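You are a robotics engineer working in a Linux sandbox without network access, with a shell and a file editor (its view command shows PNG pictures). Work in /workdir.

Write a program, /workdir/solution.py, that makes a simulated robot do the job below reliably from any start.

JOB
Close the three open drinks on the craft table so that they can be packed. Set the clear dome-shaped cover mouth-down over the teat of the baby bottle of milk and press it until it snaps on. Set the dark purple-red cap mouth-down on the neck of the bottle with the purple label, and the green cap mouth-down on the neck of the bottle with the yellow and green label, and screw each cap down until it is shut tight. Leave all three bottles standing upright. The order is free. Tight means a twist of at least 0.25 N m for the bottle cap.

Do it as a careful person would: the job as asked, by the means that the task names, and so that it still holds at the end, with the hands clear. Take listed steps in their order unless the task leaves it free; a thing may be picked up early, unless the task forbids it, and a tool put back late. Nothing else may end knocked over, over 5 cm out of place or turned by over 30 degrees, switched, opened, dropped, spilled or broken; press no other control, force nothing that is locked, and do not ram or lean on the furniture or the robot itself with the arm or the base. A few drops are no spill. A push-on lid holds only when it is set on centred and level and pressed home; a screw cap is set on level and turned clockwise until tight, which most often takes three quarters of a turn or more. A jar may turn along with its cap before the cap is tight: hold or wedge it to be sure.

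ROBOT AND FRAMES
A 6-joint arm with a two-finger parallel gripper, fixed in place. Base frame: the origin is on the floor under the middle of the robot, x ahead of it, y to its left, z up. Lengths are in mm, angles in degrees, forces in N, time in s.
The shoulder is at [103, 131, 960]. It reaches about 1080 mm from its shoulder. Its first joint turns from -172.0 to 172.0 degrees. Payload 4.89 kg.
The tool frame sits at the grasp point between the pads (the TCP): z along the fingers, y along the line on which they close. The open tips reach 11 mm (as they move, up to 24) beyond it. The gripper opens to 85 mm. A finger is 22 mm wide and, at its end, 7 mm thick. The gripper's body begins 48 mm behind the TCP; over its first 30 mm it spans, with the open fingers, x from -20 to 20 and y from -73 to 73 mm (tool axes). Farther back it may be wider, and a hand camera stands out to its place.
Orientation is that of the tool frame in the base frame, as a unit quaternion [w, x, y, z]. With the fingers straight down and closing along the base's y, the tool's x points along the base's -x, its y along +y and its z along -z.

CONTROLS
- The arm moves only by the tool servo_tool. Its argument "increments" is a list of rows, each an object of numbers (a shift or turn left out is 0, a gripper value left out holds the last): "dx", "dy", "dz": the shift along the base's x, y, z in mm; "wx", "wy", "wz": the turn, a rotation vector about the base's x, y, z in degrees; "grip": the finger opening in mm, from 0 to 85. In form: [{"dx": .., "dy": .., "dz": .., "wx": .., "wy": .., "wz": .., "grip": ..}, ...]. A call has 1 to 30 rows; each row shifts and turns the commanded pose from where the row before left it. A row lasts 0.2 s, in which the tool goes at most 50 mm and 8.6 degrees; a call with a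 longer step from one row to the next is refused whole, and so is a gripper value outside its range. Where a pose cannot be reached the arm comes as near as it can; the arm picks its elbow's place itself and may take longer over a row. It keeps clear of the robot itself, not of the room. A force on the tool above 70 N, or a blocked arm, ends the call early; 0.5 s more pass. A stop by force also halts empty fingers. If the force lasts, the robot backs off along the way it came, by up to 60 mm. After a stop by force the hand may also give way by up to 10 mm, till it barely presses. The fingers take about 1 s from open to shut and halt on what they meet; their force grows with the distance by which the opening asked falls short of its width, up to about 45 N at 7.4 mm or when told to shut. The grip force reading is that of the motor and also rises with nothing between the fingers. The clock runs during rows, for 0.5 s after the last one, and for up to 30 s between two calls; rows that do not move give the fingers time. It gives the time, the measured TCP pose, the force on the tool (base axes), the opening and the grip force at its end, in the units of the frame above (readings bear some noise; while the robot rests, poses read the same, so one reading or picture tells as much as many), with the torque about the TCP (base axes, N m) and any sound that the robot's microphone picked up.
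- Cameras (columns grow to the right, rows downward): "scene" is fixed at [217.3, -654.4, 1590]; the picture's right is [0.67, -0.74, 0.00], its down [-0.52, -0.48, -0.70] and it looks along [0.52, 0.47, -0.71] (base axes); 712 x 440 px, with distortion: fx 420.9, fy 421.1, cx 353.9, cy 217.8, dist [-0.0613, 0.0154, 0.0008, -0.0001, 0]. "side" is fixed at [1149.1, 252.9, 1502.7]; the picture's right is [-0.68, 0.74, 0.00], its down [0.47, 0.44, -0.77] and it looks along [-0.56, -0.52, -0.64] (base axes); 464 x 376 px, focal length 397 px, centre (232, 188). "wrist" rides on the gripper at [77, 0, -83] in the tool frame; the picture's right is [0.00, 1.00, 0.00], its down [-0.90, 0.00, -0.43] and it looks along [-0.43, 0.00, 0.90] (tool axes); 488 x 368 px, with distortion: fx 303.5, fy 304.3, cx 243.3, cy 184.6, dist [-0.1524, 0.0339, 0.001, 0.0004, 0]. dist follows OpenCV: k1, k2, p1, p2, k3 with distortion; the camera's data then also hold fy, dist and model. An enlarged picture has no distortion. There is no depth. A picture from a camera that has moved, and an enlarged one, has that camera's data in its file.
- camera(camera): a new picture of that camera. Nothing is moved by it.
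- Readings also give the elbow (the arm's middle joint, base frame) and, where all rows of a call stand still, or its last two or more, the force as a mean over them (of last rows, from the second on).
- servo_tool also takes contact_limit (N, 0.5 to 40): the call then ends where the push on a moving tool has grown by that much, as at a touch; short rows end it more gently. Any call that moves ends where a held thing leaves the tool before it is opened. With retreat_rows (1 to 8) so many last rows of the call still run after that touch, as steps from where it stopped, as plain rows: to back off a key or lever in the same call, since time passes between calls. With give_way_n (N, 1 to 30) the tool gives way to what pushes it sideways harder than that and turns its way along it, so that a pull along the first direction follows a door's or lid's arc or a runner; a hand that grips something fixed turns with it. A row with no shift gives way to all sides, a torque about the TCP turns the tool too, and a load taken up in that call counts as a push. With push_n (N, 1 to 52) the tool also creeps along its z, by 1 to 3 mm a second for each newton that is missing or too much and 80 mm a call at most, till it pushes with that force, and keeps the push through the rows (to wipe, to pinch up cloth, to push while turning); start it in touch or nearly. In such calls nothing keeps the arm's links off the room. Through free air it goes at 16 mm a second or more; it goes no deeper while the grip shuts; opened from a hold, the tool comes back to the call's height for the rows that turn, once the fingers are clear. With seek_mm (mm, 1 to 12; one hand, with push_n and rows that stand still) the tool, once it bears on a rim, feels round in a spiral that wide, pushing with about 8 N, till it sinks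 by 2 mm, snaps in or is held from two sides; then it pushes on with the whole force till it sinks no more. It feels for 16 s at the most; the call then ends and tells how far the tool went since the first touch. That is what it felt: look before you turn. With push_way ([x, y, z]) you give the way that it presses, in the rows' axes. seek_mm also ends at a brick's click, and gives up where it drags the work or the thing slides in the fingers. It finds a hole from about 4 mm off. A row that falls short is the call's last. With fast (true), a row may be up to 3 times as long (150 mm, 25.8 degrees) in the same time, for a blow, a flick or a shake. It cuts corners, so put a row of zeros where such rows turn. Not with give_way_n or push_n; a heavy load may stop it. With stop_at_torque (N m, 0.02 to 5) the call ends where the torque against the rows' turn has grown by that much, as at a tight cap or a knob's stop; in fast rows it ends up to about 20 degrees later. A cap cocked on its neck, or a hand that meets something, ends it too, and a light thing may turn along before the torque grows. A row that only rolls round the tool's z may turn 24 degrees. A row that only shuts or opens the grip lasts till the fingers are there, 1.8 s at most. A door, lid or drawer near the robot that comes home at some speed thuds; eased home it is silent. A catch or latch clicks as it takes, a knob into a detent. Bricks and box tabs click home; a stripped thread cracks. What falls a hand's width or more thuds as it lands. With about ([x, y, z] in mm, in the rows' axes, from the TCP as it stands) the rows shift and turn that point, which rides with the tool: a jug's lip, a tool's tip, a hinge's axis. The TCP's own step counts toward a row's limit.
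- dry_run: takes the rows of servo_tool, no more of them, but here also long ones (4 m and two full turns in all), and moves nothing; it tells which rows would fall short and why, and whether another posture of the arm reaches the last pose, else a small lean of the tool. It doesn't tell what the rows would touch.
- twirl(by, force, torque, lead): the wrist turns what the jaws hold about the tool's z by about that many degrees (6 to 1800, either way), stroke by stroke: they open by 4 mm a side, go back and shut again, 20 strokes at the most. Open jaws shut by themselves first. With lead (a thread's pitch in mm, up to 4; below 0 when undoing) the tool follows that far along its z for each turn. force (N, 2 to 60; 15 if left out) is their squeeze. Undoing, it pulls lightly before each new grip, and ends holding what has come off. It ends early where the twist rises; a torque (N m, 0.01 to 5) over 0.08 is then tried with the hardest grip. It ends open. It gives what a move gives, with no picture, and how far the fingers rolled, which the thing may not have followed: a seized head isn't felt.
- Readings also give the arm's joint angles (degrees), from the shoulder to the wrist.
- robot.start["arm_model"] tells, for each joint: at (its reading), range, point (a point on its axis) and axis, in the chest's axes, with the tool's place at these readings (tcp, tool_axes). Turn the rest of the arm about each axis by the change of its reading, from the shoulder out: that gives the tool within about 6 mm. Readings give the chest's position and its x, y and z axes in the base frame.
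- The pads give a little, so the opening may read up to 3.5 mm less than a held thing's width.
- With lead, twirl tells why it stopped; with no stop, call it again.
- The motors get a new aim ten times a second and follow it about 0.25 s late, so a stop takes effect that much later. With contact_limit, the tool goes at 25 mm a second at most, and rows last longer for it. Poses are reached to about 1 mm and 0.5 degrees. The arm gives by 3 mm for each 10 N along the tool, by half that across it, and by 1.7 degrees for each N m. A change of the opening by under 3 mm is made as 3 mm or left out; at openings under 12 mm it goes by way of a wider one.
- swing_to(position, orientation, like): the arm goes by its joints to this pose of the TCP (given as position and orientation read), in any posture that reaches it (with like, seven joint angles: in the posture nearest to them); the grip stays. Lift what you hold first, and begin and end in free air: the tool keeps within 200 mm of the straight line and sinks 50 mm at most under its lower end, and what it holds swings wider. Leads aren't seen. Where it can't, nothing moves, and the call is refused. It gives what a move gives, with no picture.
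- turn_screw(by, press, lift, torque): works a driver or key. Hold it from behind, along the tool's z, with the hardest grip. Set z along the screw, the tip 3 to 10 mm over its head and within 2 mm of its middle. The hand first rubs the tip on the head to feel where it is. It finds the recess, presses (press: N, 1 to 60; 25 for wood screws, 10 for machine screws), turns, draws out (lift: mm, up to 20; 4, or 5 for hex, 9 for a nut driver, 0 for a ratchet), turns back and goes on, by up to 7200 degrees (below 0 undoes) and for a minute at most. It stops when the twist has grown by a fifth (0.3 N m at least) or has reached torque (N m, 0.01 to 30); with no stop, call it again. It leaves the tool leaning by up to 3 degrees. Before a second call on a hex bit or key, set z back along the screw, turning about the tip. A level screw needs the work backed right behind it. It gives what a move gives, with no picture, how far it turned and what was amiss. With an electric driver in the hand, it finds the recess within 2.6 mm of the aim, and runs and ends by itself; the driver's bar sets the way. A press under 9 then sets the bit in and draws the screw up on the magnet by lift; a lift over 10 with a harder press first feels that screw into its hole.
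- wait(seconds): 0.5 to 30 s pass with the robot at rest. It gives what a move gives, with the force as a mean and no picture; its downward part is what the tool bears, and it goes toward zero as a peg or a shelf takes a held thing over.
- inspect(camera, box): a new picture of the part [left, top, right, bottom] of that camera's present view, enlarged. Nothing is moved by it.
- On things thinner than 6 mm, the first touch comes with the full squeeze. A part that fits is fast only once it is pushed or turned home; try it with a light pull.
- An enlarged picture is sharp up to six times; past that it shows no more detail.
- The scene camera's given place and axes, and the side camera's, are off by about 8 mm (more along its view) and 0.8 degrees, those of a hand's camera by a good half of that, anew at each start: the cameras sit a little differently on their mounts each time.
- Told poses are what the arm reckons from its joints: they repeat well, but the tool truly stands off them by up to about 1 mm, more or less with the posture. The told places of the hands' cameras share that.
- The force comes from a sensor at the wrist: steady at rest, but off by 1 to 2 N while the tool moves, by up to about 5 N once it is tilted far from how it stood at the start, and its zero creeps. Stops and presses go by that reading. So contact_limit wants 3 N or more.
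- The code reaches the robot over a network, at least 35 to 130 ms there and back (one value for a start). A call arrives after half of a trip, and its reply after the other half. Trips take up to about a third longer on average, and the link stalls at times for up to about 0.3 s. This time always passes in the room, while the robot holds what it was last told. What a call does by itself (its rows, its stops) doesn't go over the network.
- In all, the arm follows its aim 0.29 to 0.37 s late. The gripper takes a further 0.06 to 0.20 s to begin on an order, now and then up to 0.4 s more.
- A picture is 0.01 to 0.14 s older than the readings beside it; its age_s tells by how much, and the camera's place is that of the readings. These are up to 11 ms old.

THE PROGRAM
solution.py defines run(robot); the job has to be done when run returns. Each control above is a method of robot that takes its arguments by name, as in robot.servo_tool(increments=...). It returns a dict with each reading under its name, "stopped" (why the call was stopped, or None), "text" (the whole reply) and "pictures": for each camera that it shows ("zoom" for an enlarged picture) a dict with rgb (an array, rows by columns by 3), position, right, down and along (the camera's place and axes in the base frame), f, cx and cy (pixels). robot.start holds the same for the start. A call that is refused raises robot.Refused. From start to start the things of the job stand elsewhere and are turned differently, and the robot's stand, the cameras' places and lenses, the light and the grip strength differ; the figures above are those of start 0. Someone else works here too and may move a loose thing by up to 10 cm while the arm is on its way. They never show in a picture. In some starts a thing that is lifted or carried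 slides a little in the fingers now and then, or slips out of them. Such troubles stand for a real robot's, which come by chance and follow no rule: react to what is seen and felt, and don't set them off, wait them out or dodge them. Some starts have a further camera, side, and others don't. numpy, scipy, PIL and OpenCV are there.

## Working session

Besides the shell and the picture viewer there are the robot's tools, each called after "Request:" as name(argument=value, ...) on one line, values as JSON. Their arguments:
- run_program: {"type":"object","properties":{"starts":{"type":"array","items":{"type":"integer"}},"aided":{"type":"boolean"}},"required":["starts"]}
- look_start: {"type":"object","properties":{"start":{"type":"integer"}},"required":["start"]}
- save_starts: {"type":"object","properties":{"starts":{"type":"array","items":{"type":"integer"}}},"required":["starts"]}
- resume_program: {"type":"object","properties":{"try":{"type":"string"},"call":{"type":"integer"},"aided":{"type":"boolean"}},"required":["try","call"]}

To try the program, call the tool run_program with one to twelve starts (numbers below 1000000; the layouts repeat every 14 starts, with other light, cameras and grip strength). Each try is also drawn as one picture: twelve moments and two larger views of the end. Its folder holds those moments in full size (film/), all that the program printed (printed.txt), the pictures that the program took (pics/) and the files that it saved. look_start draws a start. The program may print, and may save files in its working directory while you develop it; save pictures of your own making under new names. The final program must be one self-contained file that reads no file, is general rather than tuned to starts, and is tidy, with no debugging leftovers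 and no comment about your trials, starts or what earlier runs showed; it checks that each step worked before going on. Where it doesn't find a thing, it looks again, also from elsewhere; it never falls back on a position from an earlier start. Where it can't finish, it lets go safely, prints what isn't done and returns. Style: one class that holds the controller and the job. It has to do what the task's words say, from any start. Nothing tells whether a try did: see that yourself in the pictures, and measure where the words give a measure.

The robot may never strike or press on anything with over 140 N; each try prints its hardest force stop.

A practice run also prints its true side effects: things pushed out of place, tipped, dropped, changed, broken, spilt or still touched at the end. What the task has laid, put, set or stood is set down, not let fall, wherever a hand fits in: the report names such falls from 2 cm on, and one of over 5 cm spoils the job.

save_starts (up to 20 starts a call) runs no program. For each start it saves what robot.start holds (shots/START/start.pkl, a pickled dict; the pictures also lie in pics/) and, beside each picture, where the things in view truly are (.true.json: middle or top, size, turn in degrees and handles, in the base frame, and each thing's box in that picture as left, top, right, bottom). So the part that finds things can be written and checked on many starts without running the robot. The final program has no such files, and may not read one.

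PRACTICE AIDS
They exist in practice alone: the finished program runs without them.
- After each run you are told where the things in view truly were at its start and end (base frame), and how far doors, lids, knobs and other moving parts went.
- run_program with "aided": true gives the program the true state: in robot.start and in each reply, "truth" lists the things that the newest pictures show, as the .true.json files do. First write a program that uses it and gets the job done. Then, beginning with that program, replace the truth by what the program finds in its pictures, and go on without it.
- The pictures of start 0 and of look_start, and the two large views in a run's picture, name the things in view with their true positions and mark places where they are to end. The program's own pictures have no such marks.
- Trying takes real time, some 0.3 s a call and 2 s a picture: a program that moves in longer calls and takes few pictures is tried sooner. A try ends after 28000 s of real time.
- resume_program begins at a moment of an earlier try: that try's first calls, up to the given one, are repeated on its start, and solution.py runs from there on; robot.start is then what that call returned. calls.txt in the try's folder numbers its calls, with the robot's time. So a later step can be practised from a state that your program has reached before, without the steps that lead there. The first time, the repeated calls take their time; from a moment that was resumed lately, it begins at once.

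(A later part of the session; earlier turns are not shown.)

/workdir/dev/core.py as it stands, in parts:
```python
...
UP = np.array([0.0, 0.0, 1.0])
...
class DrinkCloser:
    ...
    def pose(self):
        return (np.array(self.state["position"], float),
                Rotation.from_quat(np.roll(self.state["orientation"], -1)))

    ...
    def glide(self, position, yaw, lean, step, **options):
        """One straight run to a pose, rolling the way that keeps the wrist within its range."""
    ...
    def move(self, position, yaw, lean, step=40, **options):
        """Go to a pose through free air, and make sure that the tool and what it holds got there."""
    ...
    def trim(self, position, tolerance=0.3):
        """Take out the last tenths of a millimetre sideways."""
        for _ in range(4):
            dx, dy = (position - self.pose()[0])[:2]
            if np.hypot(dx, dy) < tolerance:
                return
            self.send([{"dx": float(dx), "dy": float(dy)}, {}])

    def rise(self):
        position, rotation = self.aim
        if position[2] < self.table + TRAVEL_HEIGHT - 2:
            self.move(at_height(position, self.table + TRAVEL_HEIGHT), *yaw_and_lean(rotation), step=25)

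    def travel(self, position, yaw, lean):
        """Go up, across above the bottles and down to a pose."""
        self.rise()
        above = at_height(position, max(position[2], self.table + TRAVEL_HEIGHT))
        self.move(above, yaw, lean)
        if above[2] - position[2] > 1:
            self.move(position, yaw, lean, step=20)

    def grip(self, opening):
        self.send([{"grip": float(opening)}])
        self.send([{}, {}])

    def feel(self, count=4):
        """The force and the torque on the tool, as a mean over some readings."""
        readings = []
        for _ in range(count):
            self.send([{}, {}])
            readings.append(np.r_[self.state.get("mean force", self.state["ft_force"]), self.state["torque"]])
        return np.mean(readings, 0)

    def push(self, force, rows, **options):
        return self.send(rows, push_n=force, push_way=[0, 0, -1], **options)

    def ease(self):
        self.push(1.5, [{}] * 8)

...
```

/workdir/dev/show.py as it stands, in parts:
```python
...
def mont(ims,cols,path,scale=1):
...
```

```bash
cd /workdir && head -c 9000 runs/012_start4/printed.txt
```

```text
[31 #10] survey [640.18, -67.93] [3.7, 1.54, -12.88, -0.28, 0.19, -0.16] 750.19 [0.07000000029802322, -0.03999999910593033] {'baby': [804.0, -8.0], 'cherry': [656.0, -276.0], 'cola': [628.0, -488.0], 'dome': [696.0, -124.0], 'red': [552.0, -264.0], 'green': [412.0, -408.0]} grip
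[50 #11] measure baby [812.3, -7.54, 750.19] 0.81
[57 #12] measure baby [812.22, -7.45, 750.19] 0.8
[62 #13] measure cherry [658.21, -277.56, 750.19] 1.0
[62 #13] stance dome {'position': [696.18, -123.93, 776.89], 'yaw': -22.96, 'lean': 0, 'gap': 51.49, 'merit': 14.0}
[64 #14] measure dome [693.28, -126.15, 750.19] 1.0
[64 #14] stance dome {'position': [693.28, -126.15, 776.89], 'yaw': -23.24, 'lean': 0, 'gap': 48.42, 'merit': 14.0}
[66 #15] measure dome [693.14, -126.08, 750.19] 1.0
[78 #16] measure dome [693.29, -126.2, 750.19] 1.0
[82 #17] measure dome [693.39, -126.32, 750.19] 1.0
[85 #17] take dome 35.9 33.7 [-0.2, -0.0, 27.21] 0.0
[85 #18] held dome [-1.28, 1.02, 30.85] 0.36 [-0.2, -0.0, 27.21]
[92 #19] measure baby [812.23, -7.37, 750.19] 0.79
[92 #20] held dome [6.95, 1.1, 27.11] 0.38 [-0.2, -0.0, 27.21]
[108 #20] peck dome 3.5 [0.07, -0.66, 3.5] True
[117 #20] way [1.56, 6.37, 0.0] 9.25
[127 #20] peck dome 3.5 [-0.44, -0.17, 3.5] True
[136 #20] way [-2.94, -3.2, 0.0] 9.5
[146 #20] peck dome 3.3 [0.18, -0.06, 3.3] True
[154 #20] way [-5.64, -6.38, 0.0] 9.0
[168 #20] peck dome 3.4 [0.36, 0.65, 3.4] True
[176 #20] way [-18.3, 0.73, 0.0] 8.18
[184 #21] measure baby [812.75, -6.84, 750.19] 0.77
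[184 #22] held dome [1.92, 1.27, 29.76] 0.36 [-0.2, -0.0, 27.21]
[200 #22] peck dome 3.6 [0.25, 0.81, 3.6] True
[209 #22] way [-5.04, -4.46, 0.0] 8.54
[220 #22] peck dome 3.3 [-0.05, -0.54, 3.3] True
[229 #22] way [-1.1, -2.5, 0.0] 8.06
[238 #22] peck dome 3.6 [-0.1, 0.22, 3.6] True
[247 #22] way [6.81, 1.41, 0.0] 9.35
[260 #22] peck dome 3.6 [-0.78, -0.4, 3.6] True
[269 #22] way [-8.86, 3.2, 0.0] 9.73
[275 #23] measure baby [813.0, -6.78, 750.19] 0.79
[275 #24] held dome [10.06, -0.47, 22.93] 0.34 [-0.2, -0.0, 27.21]
[291 #24] peck dome 4.8 [-0.3, 0.45, 4.8] True
[300 #24] way [3.13, 1.89, 0.0] 8.51
[312 #24] peck dome 4.8 [-0.46, -0.02, 4.8] True
[321 #24] way [3.7, -2.95, 0.0] 9.26
[334 #24] peck dome 5.0 [0.02, 0.12, 5.0] True
[342 #24] way [2.0, -0.66, 0.0] 9.81
[355 #24] peck dome 5.0 [-0.05, -0.19, 5.0] True
[364 #24] way [1.83, 12.22, 0.0] 7.78
Setback: the clear cover does not go onto the baby bottle.
[370 #25] measure baby [814.81, -5.8, 750.19] 0.8
[370 #26] held dome [10.72, 0.91, 23.2] 0.42 [-0.2, -0.0, 27.21]
[383 #26] peck dome 5.0 [0.19, 0.06, 5.0] True
[392 #26] way [-2.54, -1.14, 0.0] 9.36
[405 #26] peck dome 5.2 [0.21, -0.29, 5.2] True
[414 #26] way [-1.33, 6.34, 0.0] 8.62
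[427 #26] peck dome 5.0 [0.51, -0.18, 5.0] True
[436 #26] way [3.77, 5.74, 0.0] 7.89
[449 #26] peck dome 5.0 [-0.85, 0.06, 5.0] True
[458 #26] way [-1.7, 8.31, 0.0] 9.21
[464 #27] measure baby [815.38, -4.65, 750.19] 0.76
[464 #28] held dome [5.53, 1.61, 28.39] 0.29 [-0.2, -0.0, 27.21]
[480 #28] peck dome 5.1 [0.62, 0.42, 5.1] True
[488 #28] way [2.8, -4.02, 0.0] 8.78
[502 #28] peck dome 5.0 [-0.47, 0.22, 5.0] True
[510 #28] way [0.49, 2.86, 0.0] 8.35
[519 #28] peck dome 5.0 [0.03, 0.01, 5.0] True
[528 #28] way [-3.41, 1.58, 0.0] 9.25
[538 #28] peck dome 5.3 [0.21, 0.08, 5.3] True
[547 #28] way [-7.69, 2.08, 0.0] 7.53
[554 #29] measure baby [816.6, -3.31, 750.19] 0.81
[554 #30] held dome [10.91, 0.11, 22.87] 0.37 [-0.2, -0.0, 27.21]
[566 #30] peck dome 5.1 [0.3, -0.13, 5.1] True
[575 #30] way [1.55, -1.53, 0.0] 8.44
[583 #30] peck dome 5.2 [-0.01, 0.4, 5.2] True
[592 #30] way [-12.57, 13.25, 0.0] 9.54
[605 #30] peck dome 5.3 [0.39, -0.23, 5.3] True
[614 #30] way [-1.06, 6.37, 0.0] 8.07
[627 #30] peck dome 5.2 [0.56, -0.29, 5.2] True
[636 #30] way [-3.57, 3.13, 0.0] 9.6
Setback: the clear cover does not go onto the baby bottle.
[642 #31] measure baby [818.35, -2.47, 750.19] 0.8
[642 #32] held dome [7.05, 1.01, 27.01] 0.33 [-0.2, -0.0, 27.21]
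[653 #32] peck dome 5.4 [-0.15, 0.04, 5.4] True
[662 #32] way [-1.39, 10.5, 0.0] 8.56
[675 #32] peck dome 5.3 [0.63, -0.29, 5.3] True
[684 #32] way [0.95, 4.48, 0.0] 9.01
[692 #32] peck dome 5.1 [-0.31, -0.28, 5.1] True
[701 #32] way [3.32, -1.24, 0.0] 8.64
[710 #32] peck dome 5.4 [-0.04, 0.05, 5.4] True
[718 #32] way [1.07, 4.18, 0.0] 8.37
[725 #33] measure baby [819.75, -0.25, 750.19] 0.88
[725 #34] held dome [9.55, 0.66, 24.59] 0.34 [-0.2, -0.0, 27.21]
[736 #34] peck dome 6.8 [-0.25, 0.01, 6.8] True
[745 #34] way [3.41, -5.52, 0.0] 5.74
[758 #34] peck dome 6.8 [-0.23, 0.65, 6.8] True
[767 #34] way [4.86, -3.74, 0.0] 5.78
[780 #34] peck dome 6.8 [0.21, -0.39, 6.8] True
[789 #34] way [4.14, -8.31, 0.0] 5.51
[802 #34] peck dome 6.8 [-0.15, 0.3, 6.8] True
[811 #34] way [0.41, -4.23, 0.0] 5.12
[817 #35] measure baby [821.91, 0.25, 750.19] 0.91
[817 #36] held dome [8.05, 1.88, 27.75] 0.45 [-0.2, -0.0, 27.21]
[831 #36] peck dome 7.0 [0.09, -0.39, 7.0] True
[839 #36] way [4.71, 3.8, 0.0] 6.83
Setback: the hand met something on its way.
[847 #37] measure cherry [658.12, -277.8, 750.19] 1.0
[847 #38] held dome [0.42, 3.51, 26.35] 0.42 [-0.2, -0.0, 27.21]
[864 #38] peck dome -3.9 [0.45, -0.52, -3.9] False
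[873 #38] way [0.79, -7.14, 0.0] 6.83
[885 #38] peck dome -4.6 [-0.31, 0.19, -4.6] False
[894 #38] way [-9.02, -7.05, 0.0] 7.0
[910 #38] peck dome -3.5 [0.29, 0.02, -3.5] False
[919 #38] way [-9.11, 0.09, 0.0] 9.17
[934 #38] peck dome -4.3 [-0.0, -0.51, -4.3] False
[943 #38] way [-17.59, -4.93, 0.0] 7.68
[947 #39] measure cherry [658.12, -278.35, 750.19] 1.0
[947 #40] held dome [0.44, 3.6, 26.56] 0.43 [-0.2, -0.0, 27.21]
[965 #40] peck dome -4.3 [0.25, 0.12, -4.3] False
[974 #40] way [-3.63, -4.46, 0.0] 7.85
[990 #40] peck dome -4.7 [-0.27, 0.28, -4.7] False
[999 #40] way [10.71, 10.91, 0.0] 8.28
[1015 #40] peck dome -3.9 [0.5, -0.71, -3.9] False
[1024 #40] way [-7.37, 3.92, 0.0] 8.9
[1040 #40] peck dome -4.5 [-0.02, 0.03, -4.5] False
[1049 #40] way [-0.45, 11.69, 0.0] 7.48
[1054 #41] measure cherry [658.55, -278.59, 750.19] 1.0
[1054 #42] held dome [-0.5, 3.36, 27.94] 0.34 [-0.2, -0.0, 27.21]
[1068 #42] peck dome -4.5 [0.21, -0.24, -4.5] False
[1076 #42] way [8.99, 9.98, 0.0] 7.96
[1088 #42] peck dome -4.4 [0.53, 0.36, -4.4] False
[1097 #42] way [-3.14, -10.68, 0.0] 6.33
[1113 #42] peck dome -4.0 [0.28, 0.16, -4.0] False
[1122 #42] way [-18.53, 4.54, 0.0] 7.55
[1138 #42] peck dome -4.0 [0.47, -0.44, -4.0] False
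[1147 #42] way [7.81, 17.94, 0.0] 7.4
Setback: the clear cover does not go onto the bottle with the purple label.
[1152 #43] measure cherry [659.23, -278.55, 750.19] 1.0
[1152 #44] held dome [-0.22, 1.85, 27.97] 0.38 [-0.2, -0.0, 27.21]
[1171 #44] peck dome -3.5 [0.54, -0.37, -3.5] False
[1179 #44] way [1.74, 5.83, 0.0] 6.55
[1196 #44] peck dome -4.3 [0.31, -0.26, -4.3] False
[1204 #44] way [-4.92, 3.41, 0.0] 6.28
[1220 #44] peck dome -4.4 [0.32, 0.13, -4.4] False
[1228 #44] way [15.17, 9.16, 0.0] 7.31
[1243 #44] peck dome -4.6 [-0.16, -0.22, -4.6] False
[1252 #44] way [13.82, 9.88, 0.0] 6.8
[1257 #45] measure cherry [659.62, -278.18, 750.19] 1.0
[1257 #46] held dome [-0.31, 2.23, 27.47] 0.35 [-0.2, -0.0, 27.21]
[1274 #46] peck dome -4.1 [-0.16, -0.64, -4.1] False
[1283 #46] way [-1.44, 0.53, 0.0] 7.22
[1300 #46] peck dome -3.5 [0.34, -0.14, -3.5] False
[1308 #46] way [-0.25, 6.16, 0.0] 7.85
[1324 #46] peck dome -4.6 [-0.46, -0.6, -4.6] False
[1333 #46] way [-14.77, -23.16, 0.0] 7.33
[1345 #46] peck dome -4.4 [0.14, -0.06, -4.4] False
[1354 #46] way [-2.88, 4.95, 0.0] 7.32
[1358 #47] measure cherry [659.6, -277.76, 750.19] 1.0
[1358 #48] held dome [0.17, 2.12, 28.38] 0.34 [-0.2, -0.0, 27.21]
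[1372 #48] peck dome -4.6 [0.07, -0.06, -4.6] False
[1380 #48] way [-6.38, -20.37, 0.0] 5.72
[1396 #48] peck dome -3.8 [-0.5, -0.55, -3.8] False
[1405 #48] way [-5.47, 12.66, 0.0] 7.54
[1422 #48] peck dome -4.3 [0.3, 0.28, -4.3] False
[1430 #48] way [-6.96, -6.19, 0.0] 7.2
[1442 #48] peck dome -4.5 [-0.25, -0.04, -4.5] False
[1451 #48] way [15.49, 6.39, 0.0] 6.54
Setback: the clear cover does not go onto the bottle with the purple label.
[1455 #49] measure cherry [659.54, -277.72, 750.19] 1.0
[1455 #50] held dome [0.14, -1.26, 28.66] 0.32 [-0.2, -0.0, 27.21]
[1473 #50] peck dome -4.3 [0.53, -0.2, -4.3] False
[1482 #50] way [7.13, 3.9, 0.0] 8.19
[1498 #50] peck dome -4.1 [0.62, 0.62, -4.1] False
[1506 #50] way [-6.35, -5.95, 0.0] 6.65
[1522 #50] peck dome -3.8 [0.33, 0.38, -3.8] False
[1531 #50] way [-22.15, 21.84, 0.0] 5.75
[1547 #50] peck dome -4.0 [-0.19, -0.2, -4.0] False
[1556 #50] way [12.07, 0.0, 0.0] 7.42
[1560 #51] measure cherry [660.23, -277.56, 750.19] 1.0
[1560 #52] held dome [-3.6, -2.5, 29.34] 0.3 [-0.2, -0.0, 27.21]
[1573 #52] peck dome -5.1 [-0.17, -0.07, -5.1] False
[1582 #52] way [-2.95, 5.8, 0.0] 7.42
[1594 #52] peck dome -4.4 [-0.25, -0.09, -4.4] False
[1602 #52] way [17.79, -4.63, 0.0] 8.8
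[1616 #52] peck dome -4.2 [-0.07, -0.35, -4.2] False
[1625 #52] way [-6.31, -10.38, 0.0] 7.58
[1641 #52] peck dome -4.0 [0.32, 0.35, -4.0] 
```

View /workdir/runs/012_start4/film.png

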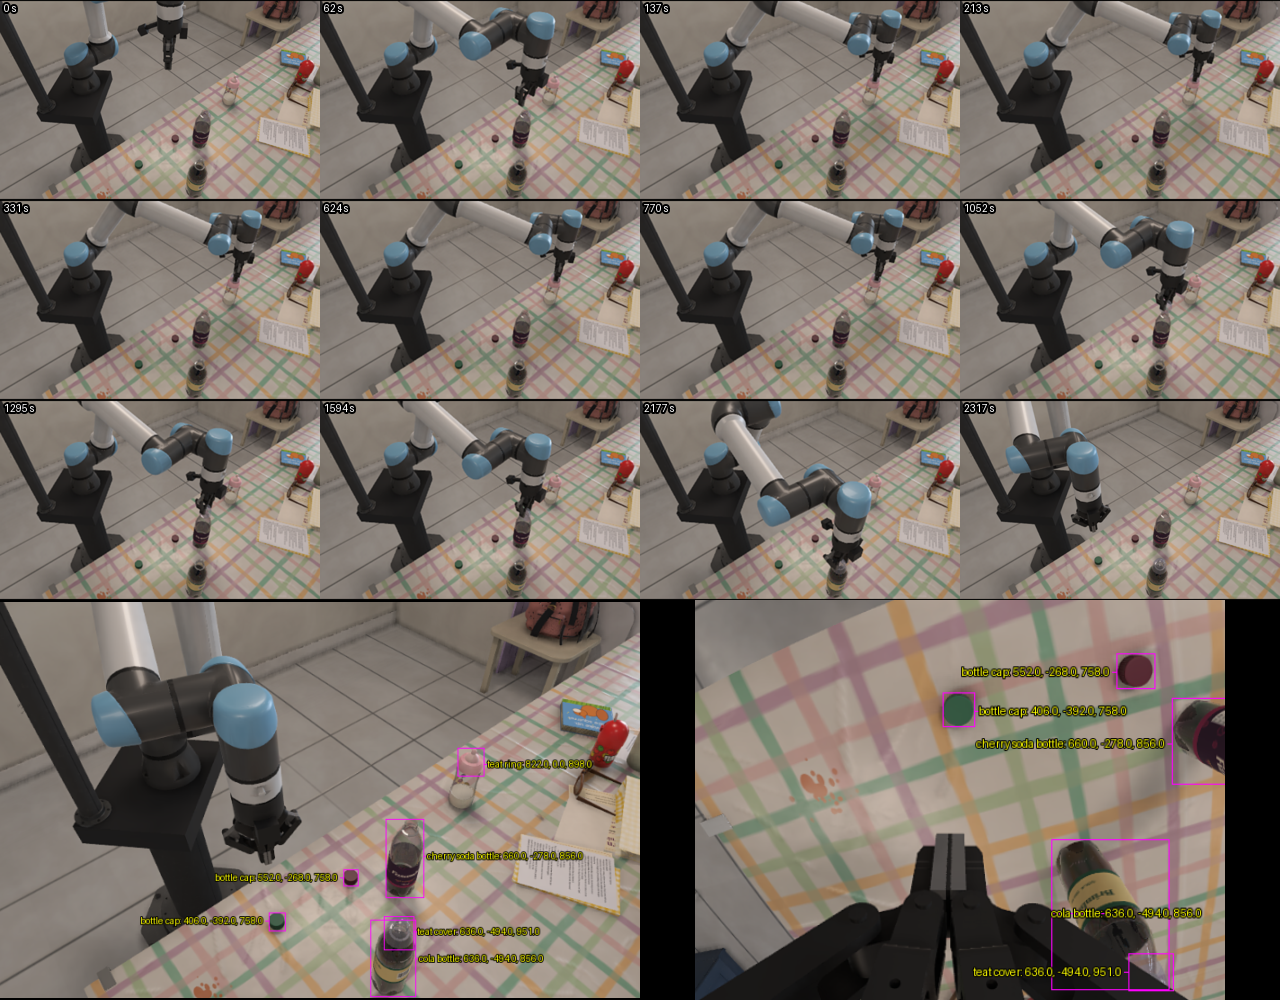

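```bash
cd /workdir && cat dev/show.py dev/base.py | head -90; ls runs/012_start4 runs/012_start4/pics | head -20; grep -n -i "dome\|snap" runs/00[2-8]_start4/printed.txt | head -20
```

```text
import pickle,sys,cv2,numpy as np
def mont(ims,cols,path,scale=1):
    h=max(i.shape[0] for i in ims); w=max(i.shape[1] for i in ims)
    rows=(len(ims)+cols-1)//cols
    M=np.zeros((rows*h,cols*w,3),np.uint8)
    for k,i in enumerate(ims):
        if i.ndim==2: i=np.dstack([i]*3)
        M[k//cols*h:k//cols*h+i.shape[0],k%cols*w:k%cols*w+i.shape[1]]=i
    if scale!=1: M=cv2.resize(M,None,fx=scale,fy=scale,interpolation=cv2.INTER_AREA if scale<1 else cv2.INTER_CUBIC)
    cv2.imwrite(path,M)
if __name__=='__main__':
    L=pickle.load(open(sys.argv[1]+'/log.pkl','rb'))['log']
    idx=eval(sys.argv[2]) if len(sys.argv)>2 else range(len(L))
    ims=[]
    for i in idx:
        e=L[i]; p=list(e['pic'].values())[0]
        im=p['rgb'][:,:,::-1].copy(); cv2.putText(im,f"{i} {e['tag']}",(3,15),0,0.5,(0,255,255),1); ims.append(im)
        print(i,e['tag'],e['pos'],im.shape)
    mont(ims,int(sys.argv[3]) if len(sys.argv)>3 else 3,'/workdir/dev/v.png',float(sys.argv[4]) if len(sys.argv)>4 else 1)
import numpy as np, pickle, cv2
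from scipy.spatial.transform import Rotation as Rot
def down(yaw, lean=0.0):
    """yaw: heading of the camera's view; lean: fingers lean toward that heading."""
    return Rot.from_euler('z',yaw,degrees=True)*Rot.from_euler('y',180-lean,degrees=True)
class B:
    def __init__(s,robot):
        s.r=robot; s.last=robot.start; s.log=[]; s.truth={}; s.note(robot.start)
    def note(s,r):
        for t in r.get('truth',[]) or []:
            s.truth[t['name']]=t
        if 'position' in r: s.last=r
        return r
    def pose(s):
        q=s.last['orientation']
        return np.array(s.last['position']), Rot.from_quat([q[1],q[2],q[3],q[0]])
    def rows(s,p,R,grip=None,step=45,turn=8):
        p0,R0=s.pose()
        d=np.array(p)-p0; w=(R*R0.inv()).as_rotvec(degrees=True)
        n=int(max(1,np.ceil(np.linalg.norm(d)/step),np.ceil(np.linalg.norm(w)/turn)))
        row=dict(zip(['dx','dy','dz','wx','wy','wz'],map(float,np.r_[d,w]/n)))
        if grip is not None: row['grip']=grip
        return [dict(row) for _ in range(n)]
    def go(s,p,R=None,grip=None,step=45,**k):
        if R is None: R=s.pose()[1]
        rows=s.rows(p,R,grip,step)
        for i in range(0,len(rows),30):
            r=s.note(s.r.servo_tool(increments=rows[i:i+30],**k))
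            if r['stopped']: break
        return r
    def servo(s,rows,**k):
        return s.note(s.r.servo_tool(increments=rows,**k))
    def shot(s,tag,cam='wrist',box=None):
        r=s.r.camera(camera=cam) if box is None else s.r.inspect(camera=cam,box=box)
        s.note(r)
        s.log.append(dict(tag=tag,pic=r['pictures'],pos=s.last['position'],ori=s.last['orientation'],width=s.last['width'],truth=r.get('truth')))
        return r
    def save(s):
        pickle.dump(dict(log=s.log,truth=s.truth),open('log.pkl','wb'))
def proj(c,P):
    d=np.array(P,float)-c['position']
    x,y,z=d@c['right'],d@c['down'],d@c['along']
    x,y=x/z,y/z
    if 'dist' in c:
        k=c['dist']; r2=x*x+y*y; g=1+k[0]*r2+k[1]*r2*r2
        x,y=x*g,y*g
    return c['cx']+c['f']*x,c['cy']+c['f']*y
def brief(tag,r):
    q=r['orientation']; R=Rot.from_quat([q[1],q[2],q[3],q[0]]); x=R.apply([-1,0,0])
    known={'stopped','text','clock','position','orientation','ft_force','torque','width','finger_force','joint angles','elbow',"joints allow a turn about the tool's z of",'chest position','chest axes','truth','pictures'}
    print(f"{tag}: t={r['clock']} p={r['position']} yaw={np.degrees(np.arctan2(x[1],x[0])):.1f} j7={r['joint angles'][6]} F={r['ft_force']} T={r['torque']} w={r['width']} g={r['finger_force']} stop={str(r['stopped'])[:90]}",{k:v for k,v in r.items() if k not in known and not k.startswith('stopped')})
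runs/012_start4:
calls.txt
dev.pkl
film
film.png
pics
printed.txt
solution.py

runs/012_start4/pics:
000_scene.json
000_scene.png
000_side.json
000_side.png
000_wrist.json
000_wrist.png
002_wrist.json
002_wrist.png
005_wrist.json
005_wrist.png
runs/006_start4/printed.txt:19:press15: t=36.9 p=[812.4, -8.3, 924.6] yaw=-44.9 j7=34.0 F=[-2.8, 0.3, 16.0] T=[0.05, 0.01, 0.01] w=44.5 g=34.0 stop=None {'mean force': [-1.96, 0.07, 13.55], 'heard': 'snap'}
```

```bash
cd /workdir && cat > dev/shots.py <<'E'
import sys,pickle,numpy as np,cv2
from types import SimpleNamespace
sys.path.insert(0,'/workdir/dev')
from show import mont
def load(run):
    import glob
    d=pickle.load(open(glob.glob(f'/workdir/runs/{run}/**/dev.pkl',recursive=True)[0],'rb'))
    for s in d['shots']: s['view']=SimpleNamespace(**s['view'])
    return d
if __name__=='__main__':
    d=load(sys.argv[1]); idx=[int(x) for x in sys.argv[2].split(',')]
    ims=[]
    for i in idx:
        im=cv2.resize(d['shots'][i]['view'].rgb,(488,368)).copy()
        cv2.putText(im,str(i),(5,20),0,0.7,(255,255,0),2); ims.append(im)
    mont(ims,min(len(ims),3),'/workdir/dev/v.png',float(sys.argv[3]) if len(sys.argv)>3 else 1)
E
python dev/shots.py 012_start4 17,18,19,20,24,73
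```

```text
(no output)
```

```bash
cd /workdir && sed -i 's/im=cv2.resize(d\[.shots.\]\[i\]\[.view.\].rgb,(488,368)).copy()/im=cv2.resize(d["shots"][i]["view"].rgb[:,:,::-1].copy(),(488,368)).copy()/' dev/shots.py && python dev/shots.py 012_start4 17,18,19,20,24,73; cut -c1-260 runs/006_start4/printed.txt; cat runs/006_start4/solution.py | sed -n '/^def run/,$p'
```

```text
side: t=3.5 p=[679.6, -7.3, 920.1] yaw=-0.1 j7=-11.5 F=[-1.1, -0.5, -2.7] T=[0.02, -0.4, 0.08] w=85.3 g=0.0 stop=None {}
side: t=5.1 p=[620.4, -127.4, 999.5] yaw=0.6 j7=-29.4 F=[-0.6, -0.3, -2.3] T=[0.02, -0.23, 0.02] w=85.3 g=0.0 stop=None {}
side: t=6.6 p=[615.5, -127.0, 850.5] yaw=-0.0 j7=-29.1 F=[-0.7, -0.6, -1.8] T=[0.04, -0.19, 0.07] w=85.3 g=0.1 stop=None {}
side: t=10.0 p=[530.6, -278.6, 990.1] yaw=0.2 j7=-53.1 F=[-1.1, -0.1, -2.9] T=[-0.02, -0.4, 0.02] w=85.3 g=0.1 stop=None {}
side: t=11.2 p=[450.1, -277.4, 960.2] yaw=-0.3 j7=-67.4 F=[-0.4, -0.3, -1.9] T=[0.03, -0.2, 0.04] w=85.3 g=0.2 stop=None {}
grip: t=21.0 p=[692.7, -126.7, 778.2] yaw=-44.9 j7=21.6 F=[-0.2, -0.5, 1.0] T=[0.06, -0.05, 0.01] w=38.5 g=31.3 stop=None {'mean force': [-0.35, -0.42, 0.77]}
     [('teat r', [812.0, -8.0, 898.0], 161.0, 0, [870.0, 926.0]), ('teat c', [693.0, -127.0, 769.0], -45.0, 1, [750.0, 789.0])]
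up: t=22.9 p=[693.3, -126.9, 1000.2] yaw=-44.9 j7=21.6 F=[0.3, -0.1, 0.5] T=[0.0, 0.06, -0.02] w=38.5 g=31.3 stop=None {}
     [('teat r', [812.0, -8.0, 898.0], 161.0, 0, [870.0, 926.0]), ('teat c', [694.0, -127.0, 991.0], -45.0, 1, [972.0, 1011.0])]
over: t=25.4 p=[812.4, -9.4, 999.4] yaw=-44.9 j7=33.9 F=[-0.1, -0.5, 0.5] T=[0.06, -0.02, 0.01] w=38.5 g=30.9 stop=None {}
near: t=26.5 p=[811.7, -7.5, 960.3] yaw=-44.9 j7=34.1 F=[0.4, -0.3, 0.0] T=[0.03, 0.07, 0.0] w=38.5 g=30.9 stop=None {}
     [('teat r', [812.0, -8.0, 898.0], 161.0, 0, [870.0, 926.0]), ('teat c', [812.0, -8.0, 951.0], -45.0, 1, [932.0, 971.0])]
touch: t=31.4 p=[811.9, -7.6, 925.9] yaw=-44.9 j7=34.1 F=[-0.6, -0.1, 1.2] T=[0.0, -0.06, 0.0] w=44.5 g=34.0 stop=stopped in row 21: the force on the tool changed by as much as was asked; the commanded po {}
     [('teat r', [812.0, -8.0, 898.0], 161.0, 0, [870.0, 926.0]), ('teat c', [812.0, -8.0, 917.0], -45.0, 1, [898.0, 937.0])]
press5: t=33.3 p=[812.1, -7.7, 925.8] yaw=-44.9 j7=34.0 F=[-1.2, 0.0, 4.5] T=[0.0, -0.09, 0.0] w=44.5 g=34.4 stop=None {'mean force': [-0.92, -0.26, 3.94]}
     [('teat r', [812.0, -8.0, 898.0], 161.0, 0, [870.0, 926.0]), ('teat c', [813.0, -8.0, 917.0], -45.0, 1, [898.0, 937.0])]
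press10: t=35.1 p=[812.4, -7.8, 925.6] yaw=-44.9 j7=34.0 F=[-1.7, -0.3, 10.1] T=[0.04, -0.01, 0.0] w=44.5 g=33.3 stop=None {'mean force': [-1.7, -0.18, 8.86]}
     [('teat r', [812.0, -8.0, 898.0], 161.0, 0, [870.0, 926.0]), ('teat c', [813.0, -8.0, 917.0], -45.0, 1, [897.0, 936.0])]
press15: t=36.9 p=[812.4, -8.3, 924.6] yaw=-44.9 j7=34.0 F=[-2.8, 0.3, 16.0] T=[0.05, 0.01, 0.01] w=44.5 g=34.0 stop=None {'mean force': [-1.96, 0.07, 13.55], 'heard': 'snap'}
     [('teat r', [813.0, -8.0, 898.0], 161.0, 0, [870.0, 926.0]), ('teat c', [813.0, -8.0, 916.0], -45.0, 0, [896.0, 935.0])]
press20: t=38.6 p=[812.0, -8.6, 924.6] yaw=-44.9 j7=33.9 F=[-2.0, 0.4, 19.2] T=[0.06, 0.02, 0.01] w=44.5 g=33.8 stop=None {'mean force': [-2.2, 0.26, 18.66]}
     [('teat r', [812.0, -9.0, 898.0], 161.0, 0, [870.0, 926.0]), ('teat c', [813.0, -9.0, 916.0], -45.0, 0, [896.0, 935.0])]
press25: t=40.4 p=[812.3, -8.7, 924.5] yaw=-44.9 j7=33.9 F=[-2.3, 0.3, 24.6] T=[0.07, 0.02, 0.01] w=44.5 g=33.8 stop=None {'mean force': [-2.74, -0.12, 23.94]}
     [('teat r', [813.0, -9.0, 898.0], 161.0, 0, [870.0, 926.0]), ('teat c', [813.0, -9.0, 916.0], -45.0, 0, [896.0, 935.0])]
press30: t=42.2 p=[812.5, -8.5, 924.5] yaw=-44.9 j7=34.0 F=[-3.5, -0.9, 29.9] T=[0.04, -0.02, 0.01] w=44.5 g=33.5 stop=None {'mean force': [-3.43, -0.96, 28.98]}
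     [('teat r', [813.0, -9.0, 898.0], 161.0, 0, [870.0, 926.0]), ('teat c', [813.0, -9.0, 916.0], -45.0, 0, [896.0, 935.0])]
press35: t=44.0 p=[812.6, -8.5, 924.4] yaw=-44.9 j7=34.0 F=[-3.5, -1.2, 33.6] T=[0.04, 0.02, 0.02] w=44.5 g=33.8 stop=None {'mean force': [-3.55, -1.15, 33.39]}
     [('teat r', [813.0, -9.0, 898.0], 161.0, 0, [870.0, 926.0]), ('teat c', [813.0, -9.0, 916.0], -45.0, 0, [896.0, 935.0])]
ease: t=46.4 p=[812.5, -8.0, 924.6] yaw=-44.9 j7=34.0 F=[0.6, 0.2, 2.5] T=[0.08, -0.07, 0.01] w=44.5 g=33.5 stop=None {'mean force': [0.07, -0.09, 7.46]}
pull: t=48.7 p=[811.6, -7.2, 924.7] yaw=-44.9 j7=34.1 F=[0.6, -0.8, 2.8] T=[-0.02, 0.02, -0.01] w=44.5 g=33.7 stop=None {'mean force': [0.57, -0.24, 0.59]}
     [('teat r', [812.0, -7.0, 898.0], 161.0, 1, [870.0, 927.0]), ('teat c', [812.0, -7.0, 916.0], -45.0, 1, [897.0, 936.0])]
pull: t=50.0 p=[811.6, -7.2, 924.7] yaw=-44.9 j7=34.1 F=[0.3, -0.2, 0.0] T=[-0.02, -0.02, 0.0] w=44.5 g=33.8 stop=None {'mean force': [0.71, -0.56, 0.76]}
     [('teat r', [812.0, -7.0, 898.0], 161.0, 1, [870.0, 927.0]), ('teat c', [812.0, -7.0, 916.0], -45.0, 1, [897.0, 936.0])]
pull: t=51.4 p=[811.6, -7.2, 924.7] yaw=-44.9 j7=34.1 F=[0.5, -0.1, 0.2] T=[-0.03, 0.06, 0.0] w=44.5 g=33.8 stop=None {'mean force': [0.54, -0.42, 0.35]}
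     [('teat r', [812.0, -7.0, 898.0], 161.0, 1, [870.0, 927.0]), ('teat c', [812.0, -7.0, 916.0], -45.0, 1, [897.0, 936.0])]
pull: t=52.8 p=[811.6, -7.2, 925.2] yaw=-44.9 j7=34.1 F=[0.3, -0.1, -1.3] T=[0.02, 0.07, 0.0] w=44.5 g=33.4 stop=None {'mean force': [0.45, -0.25, -1.1]}
     [('teat r', [812.0, -7.0, 899.0], 161.0, 1, [870.0, 927.0]), ('teat c', [812.0, -7.0, 917.0], -45.0, 1, [897.0, 936.0])]
open: t=54.2 p=[811.7, -7.0, 925.4] yaw=-44.9 j7=34.1 F=[0.5, -0.1, 0.2] T=[0.02, 0.08, 0.0] w=69.9 g=0.1 stop=None {'mean force': [0.42, -0.22, -0.06]}
     [('teat r', [811.0, -8.0, 898.0], 161.0, 0, [870.0, 926.0]), ('teat c', [811.0, -8.0, 916.0], -45.0, 0, [897.0, 935.0])]
def run(robot):
    b=B(robot)
    def zoom(tag,P,h=40,cam='scene'):
        u,v=proj(robot.start['pictures'][cam],P)
        b.shot(tag,cam,[max(0,int(u-h*1.6)),max(0,int(v-h)),int(u+h*1.6),int(v+h)])
    def wz(tag,P,h=60):
        c=b.shot(tag)['pictures']['wrist']; u,v=proj(c,P)
        b.shot(tag+'z','wrist',[max(0,int(u-h*1.33)),max(0,int(v-h)),min(488,int(u+h*1.33)),min(368,int(v+h))])
    def tr():
        print('    ',[(t['name'][:6],t['centre'],t.get('yaw'),t.get('tilt'),t.get('foot_top_z')) for t in b.shot('x')['truth'] if t['name'] in('teat cover','teat ring')])
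    d=[693,-127]; c=[812,-8]
    b.go([560,-60,1050],down(0,20))
    brief('side',b.go([680,-8,920],down(0,55))); wz('baby',[*c,890],90)
    brief('side',b.go([620,-127,1000],down(0,40)))
    brief('side',b.go([615,-127,850],down(0,40))); wz('dome',[*d,770],50)
    b.go([560,-127,1030],down(0,40))
    brief('side',b.go([530,-278,990],down(0,50))); wz('neck',[658,-278,940],60)
    brief('side',b.go([450,-278,960],down(0,45))); b.shot('bottle')
    b.go([450,-278,1050],down(0,0))
    b.go([*d,1030],down(-45),grip=70)
    b.go([*d,830]); b.shot('over')
    b.go([*d,778],step=15)
    brief('grip',b.servo([{'grip':0}])); b.shot('held'); zoom('held',[*d,790],25,'side'); tr()
    brief('up',b.go([*d,1000])); tr()
    brief('over',b.go([*c,1000]))
    brief('near',b.go([*c,960])); b.shot('near'); zoom('near',[*c,925],30); tr()
    r=b.go([*c,900],step=2,contact_limit=4); brief('touch',r); zoom('set',[*c,925],30); tr()
    for f in (5,10,15,20,25,30,35):
        r=b.servo([{}]*5,push_n=f); brief(f'press{f}',r); tr()
    zoom('pressed',[*c,925],30)
    brief('ease',b.servo([{}]*8,push_n=2))
    for i in range(4):
        brief('pull',b.servo([{'dz':0.5},{},{}])); tr()
    brief('open',b.servo([{'grip':70}]))
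    b.go([*c,1000]); tr(); zoom('end',[*c,915],30)
    b.save()
```

View /workdir/dev/v.png

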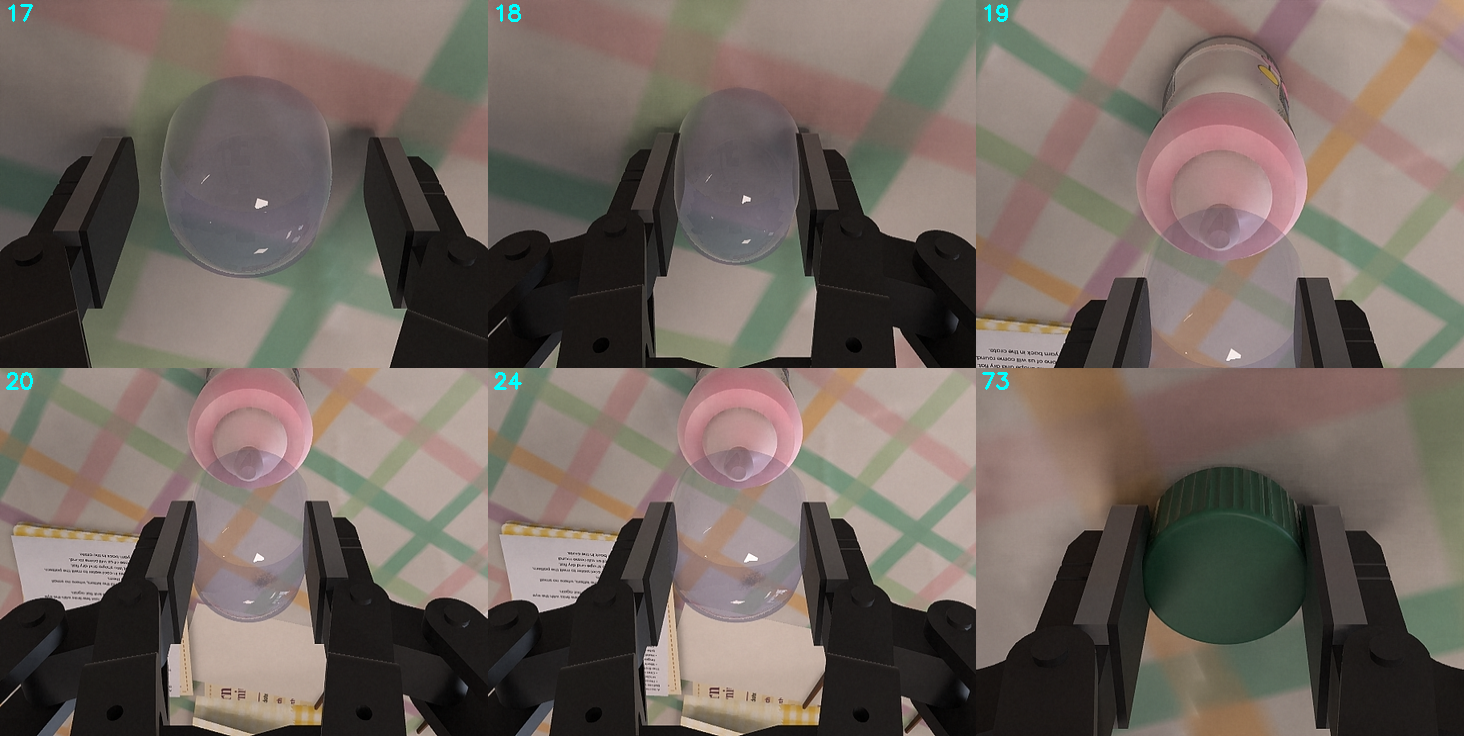

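```bash
cd /workdir && awk '$0 ~ /./' runs/012_start4/calls.txt | sed -n '84,112p' | cut -c1-330; tail -5 runs/012_start4/calls.txt | cut -c1-400; ls runs/012_start4/pics | sed -n '30,50p'
```

```text
84 133.2 s servo_tool
85 135.6 s servo_tool
86 137.1 s servo_tool
87 138.4 s servo_tool
88 139.5 s servo_tool
89 140.7 s servo_tool
90 141.8 s servo_tool
91 142.9 s servo_tool
92 144.0 s servo_tool
93 145.6 s servo_tool
94 147.6 s servo_tool
95 148.7 s servo_tool
96 149.8 s servo_tool
97 150.9 s servo_tool
98 152.1 s servo_tool
99 154.4 s servo_tool
100 155.7 s servo_tool
101 157.0 s servo_tool
102 158.2 s servo_tool
103 159.3 s servo_tool
104 160.4 s servo_tool
105 161.6 s servo_tool
106 162.7 s servo_tool
107 163.8 s servo_tool
108 164.9 s servo_tool
109 166.1 s servo_tool
110 167.6 s servo_tool
111 169.5 s servo_tool
112 170.6 s servo_tool
1614 2312.1 s servo_tool
1615 2313.2 s servo_tool
1616 2313.3 s inspect
1617 2315.8 s servo_tool
1618 2317.2 s servo_tool
031_zoom.png
038_zoom.json
038_zoom.png
042_zoom.json
042_zoom.png
044_zoom.json
044_zoom.png
046_zoom.json
046_zoom.png
053_zoom.json
053_zoom.png
057_zoom.json
057_zoom.png
061_zoom.json
061_zoom.png
066_zoom.json
066_zoom.png
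067_zoom.json
067_zoom.png
1032_zoom.json
1032_zoom.png
```

```bash
cd /workdir && cat > dev/tail.py <<'E'


import pickle, traceback
class Spy:
    def __init__(s,robot):
        s.r=robot; s.start=robot.start; s.Refused=robot.Refused; s.n=0; s.f=open('calls.log','w'); s.truth=None
    def __getattr__(s,k):
        def call(**a):
            r=getattr(s.r,k)(**a); s.n+=1
            if r.get('truth') is not None: s.truth=r['truth']
            rows=a.get('increments',[])
            tot={q:round(sum(x.get(q,0) for x in rows),2) for q in ('dx','dy','dz','wx','wy','wz')}
            g=[x['grip'] for x in rows if 'grip' in x]
            print(s.n,k,len(rows),{q:v for q,v in tot.items() if v},g or '',{q:v for q,v in a.items() if q not in('increments','push_way','about')},'->',
                  *[r.get(q) for q in('clock','position','ft_force','torque','width','finger_force')],r.get('mean force',''),r.get('heard',''),(r.get('stopped') or '')[:70],file=s.f,flush=True)
            return r
        return call
class Dev(DrinkCloser):
    def __init__(s,robot):
        super().__init__(Spy(robot)); s.shots=[]
    def note(s,*items):
        f=lambda x: np.round(np.asarray(x,float),2).tolist() if isinstance(x,(np.ndarray,float,np.floating)) else ({k:f(v) for k,v in vars(x).items()} if isinstance(x,SimpleNamespace) else x)
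        print(f"[{s.state['clock']:.0f} c{s.robot.n} #{len(s.shots)-1}]",*map(f,items))
    def look(s,*a,**k):
        v=super().look(*a,**k)
        s.shots.append(dict(view=vars(v),pos=s.state['position'],ori=s.state['orientation'],width=s.state['width'],t=s.state['clock'],truth=s.robot.truth,
                            held=s.held and dict(vars(s.held))))
        return v
    def tr(s,*names):
        s.robot.camera(camera='wrist')
        s.note('   truth',[(t['name'],t['centre'],t.get('tilt'),t.get('foot_top_z')) for t in s.robot.truth if any(n in t['name'] for n in names)])
    def survey(s):
        super().survey(); s.note('survey',s.work_centre,s.mount,s.table,np.array(s.white),{k:np.round(v).tolist() for k,v in s.places.items()})
    def send(s,rows,**o):
        r=super().send(rows,**o)
        if s.state.get('heard') or (r and 'as much as was asked' not in r and 'torque grew' not in r): s.note('EVENT',s.state.get('heard'),r and r[:60],s.state['position'],s.state['width'])
        return r
    def take(s,name,foot):
        super().take(name,foot); s.note('take',name,s.state['width'],s.state['finger_force'],s.held.offset,s.held.lean)
    def dump(d):
        pickle.dump(dict(shots=d.shots,white=d.white,table=d.table,mount=d.mount),open('dev.pkl','wb'))
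def run(robot):
    d=Dev(robot)
    try: d.run()
    except Exception: print(traceback.format_exc())
    d.dump()
    print('RESULT',sorted(d.done),d.state['clock'])
E
cat > dev/e1.py <<'E'
def run(robot):
    d=Dev(robot)
    d.mount=np.array([3.7, 1.54, -12.88, -0.28, 0.19, -0.16]); d.table=750.19; d.white=np.array([0.07,-0.04])
    d.places={k:np.array(v) for k,v in {'baby': [812.2, -7.5], 'cherry': [658.0, -278.0], 'cola': [636.0, -494.0], 'dome': [693.3, -126.2], 'red': [552.0, -264.0], 'green': [412.0, -408.0]}.items()}
    d.look()
    try:
        d.grip(62)
        yaw=-23
        P=np.array([693.3,-126.2,777.4])
        d.travel(P,yaw,0); d.tr('teat')
        for op in (46,43,40,37,0):
            d.grip(op); d.note('grip',op,d.state['width'],d.state['finger_force']); d.tr('teat')
        d.grip(62); d.note(d.state['width']); d.tr('teat')
        d.grip(41); d.note('grip',d.state['width'],d.state['finger_force'])
        d.rise(); d.tr('teat'); d.look(d.pose()[0]-12*UP,40)
        for off in ([0,0],[2,0],[-2,0],[0,2],[0,-2],[4,0],[0,4],[0,0]):
            G=np.array([812.2+off[0],-7.5+off[1],935])
            if off==[0,0] and d.pose()[0][2]>990: d.travel(G,yaw,0)
            d.move(G,yaw,0,step=4); d.trim(G); z=d.feel()
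            d.glide(G-[0,0,14],yaw,0,1.5,contact_limit=3); d.note('touch',off,d.pose()[0]-[812.2,-7.5,777.4],d.state['width'],d.feel()-z); d.tr('teat')
            d.push(7,[{}]*6); d.note('  push',d.pose()[0]-[812.2,-7.5,777.4],d.state['width'],d.feel()-z); d.tr('teat'); d.ease()
            d.move(d.pose()[0]+[0,0,8],yaw,0,step=4)
        d.glide(G-[0,0,14],yaw,0,1.5,contact_limit=3)
        for f in (10,15,20,25,30):
            d.push(f,[{}]*6); d.note('  push',f,d.pose()[0]-[812.2,-7.5,777.4],d.state['width'],d.feel()-z); d.tr('teat')
        d.ease(); d.grip(62); d.rise(); d.tr('teat'); d.look([812,-8,910],45)
    except Exception: print(traceback.format_exc())
    d.dump()
E
cat dev/core.py dev/tail.py dev/e1.py > solution.py
```

```text
(no output)
```

Request:
run_program(starts=[4], aided=true)

```text
start 4: the program ran to its end; ended at 301 s after 248 calls; force stops 0; side effects: none; picture: runs/013_start4/film.png
truly, at the start (base frame, mm): teat ring middle [812.0, -8.0, 898.0], turned 161.0 degrees; cherry soda bottle middle [658.0, -278.0, 856.0], turned 10.0 degrees; cola bottle middle [636.0, -494.0, 856.0], turned -96.0 degrees; bottle cap middle [552.0, -268.0, 758.0], turned -45.0 degrees
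truly, at the end (base frame, mm): teat ring middle [814.0, -8.0, 898.0], turned 160.0 degrees; cherry soda bottle middle [658.0, -278.0, 856.0], turned 10.0 degrees; cola bottle middle [636.0, -494.0, 856.0], turned -96.0 degrees; teat cover middle [814.0, -8.0, 917.0], turned -44.0 degrees; baby bottle middle [814.0, -8.0, 817.0], turned 160.0 degrees; craft leaflet middle [1046.0, -197.0, 756.0], its own corners [[958.0, -103.0, 756.0], [928.0, -249.0, 757.0], [1134.0, -290.0, 756.0], [1164.0, -145.0, 756.0]], 100% lying open; instruction sheet middle [1042.0, -204.0, 757.0], its own corners [[960.0, -106.0, 757.0], [922.0, -248.0, 757.0], [1125.0, -303.0, 756.0], [1163.0, -160.0, 757.0]], 100% lying open; flat gingham sweet bag middle [1032.0, -214.0, 753.0]; backing paper middle [1130.0, -50.0, 751.0], its own corners [[1037.0, -109.0, 750.0], [1137.0, -160.0, 750.0], [1223.0, 9.0, 751.0], [1124.0, 60.0, 751.0]], 100% lying open; sunglasses middle [1156.0, 97.0, 775.0], turned -121.0 degrees; sunglasses right arm middle [1167.0, 13.0, 756.0], turned to -0.0 degrees (shut 0.0, open 76.0); bottle cap middle [552.0, -268.0, 758.0], turned -45.0 degrees; craft leaflet middle [1173.0, -27.0, 750.0], its own corners [[1270.0, 57.0, 750.0], [1127.0, 93.0, 750.0], [1076.0, -111.0, 750.0], [1220.0, -147.0, 750.0]], 100% lying open
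truly, parts that move: sunglasses right arm turns from 0 (shut) to 76 (open) degrees: -0 at the start, -0 to -0 on the way, -0 at the end
  truth [('teat ring', [814.0, -7.0, 898.0], 0, [870.0, 926.0]), ('teat cover', [817.0, -7.0, 917.0], 0, [898.0, 937.0])]
[202 c166 #1]   push [3.9, 0.3, 144.0] 42.4 [-1.46, 0.14, 7.44, 0.01, -0.02, 0.02]
[202 c167 #1]    truth [('teat ring', [814.0, -7.0, 898.0], 0, [870.0, 926.0]), ('teat cover', [817.0, -7.0, 917.0], 0, [898.0, 937.0])]
[220 c179 #1] touch [0, 4] [-0.2, 4.1, 144.0] 42.4 [-0.09, -0.19, 1.46, -0.08, -0.03, 0.02]
[220 c180 #1]    truth [('teat ring', [813.0, -7.0, 898.0], 0, [870.0, 926.0]), ('teat cover', [813.0, -4.0, 917.0], 0, [898.0, 937.0])]
[226 c185 #1]   push [0.1, 3.8, 143.5] 42.4 [-0.7, -0.06, 7.99, -0.07, -0.04, 0.02]
[226 c186 #1]    truth [('teat ring', [813.0, -7.0, 898.0], 0, [870.0, 926.0]), ('teat cover', [814.0, -4.0, 917.0], 0, [898.0, 936.0])]
[248 c202 #1] touch [0, 0] [-0.1, -0.8, 143.8] 42.4 [0.32, 0.45, -0.08, -0.01, 0.02, 0.03]
[248 c203 #1]    truth [('teat ring', [813.0, -8.0, 898.0], 0, [870.0, 926.0]), ('teat cover', [813.0, -9.0, 917.0], 0, [898.0, 937.0])]
[255 c208 #1]   push [0.2, -0.6, 143.3] 42.9 [-0.01, 0.64, 7.17, -0.02, 0.05, 0.03]
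[255 c209 #1]    truth [('teat ring', [813.0, -8.0, 898.0], 0, [870.0, 926.0]), ('teat cover', [814.0, -9.0, 917.0], 0, [898.0, 936.0])]
[268 c217 #1]   push 10 [0.0, -0.8, 142.3] 42.9 [0.38, 0.5, 7.94, -0.01, -0.01, 0.02]
[268 c218 #1]    truth [('teat ring', [813.0, -8.0, 898.0], 0, [870.0, 926.0]), ('teat cover', [813.0, -9.0, 917.0], 0, [898.0, 936.0])]
[275 c223 #1]   push 15 [0.1, -0.8, 140.5] 43.2 [0.07, -0.62, 15.87, -0.04, 0.08, 0.01]
[275 c224 #1]    truth [('teat ring', [813.0, -8.0, 898.0], 0, [870.0, 926.0]), ('teat cover', [813.0, -9.0, 917.0], 0, [898.0, 936.0])]
[281 c229 #1]   push 20 [0.5, -0.9, 140.5] 43.2 [-1.52, 0.09, 19.96, -0.01, 0.13, 0.02]
[281 c230 #1]    truth [('teat ring', [814.0, -8.0, 898.0], 0, [870.0, 926.0]), ('teat cover', [813.0, -9.0, 917.0], 0, [898.0, 936.0])]
[288 c235 #1]   push 25 [0.5, -1.0, 140.5] 43.2 [-0.58, 0.52, 25.33, 0.0, 0.13, 0.01]
[288 c236 #1]    truth [('teat ring', [814.0, -8.0, 898.0], 0, [870.0, 926.0]), ('teat cover', [814.0, -9.0, 917.0], 0, [897.0, 936.0])]
[294 c241 #1]   push 30 [0.6, -0.8, 140.4] 43.2 [-1.02, -0.81, 29.12, -0.05, 0.16, 0.01]
[294 c242 #1]    truth [('teat ring', [814.0, -8.0, 898.0], 0, [870.0, 926.0]), ('teat cover', [814.0, -9.0, 917.0], 0, [897.0, 936.0])]
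[301 c247 #1]    truth [('teat ring', [814.0, -8.0, 898.0], 0, [870.0, 926.0]), ('teat cover', [814.0, -8.0, 917.0], 0, [898.0, 936.0])]
```

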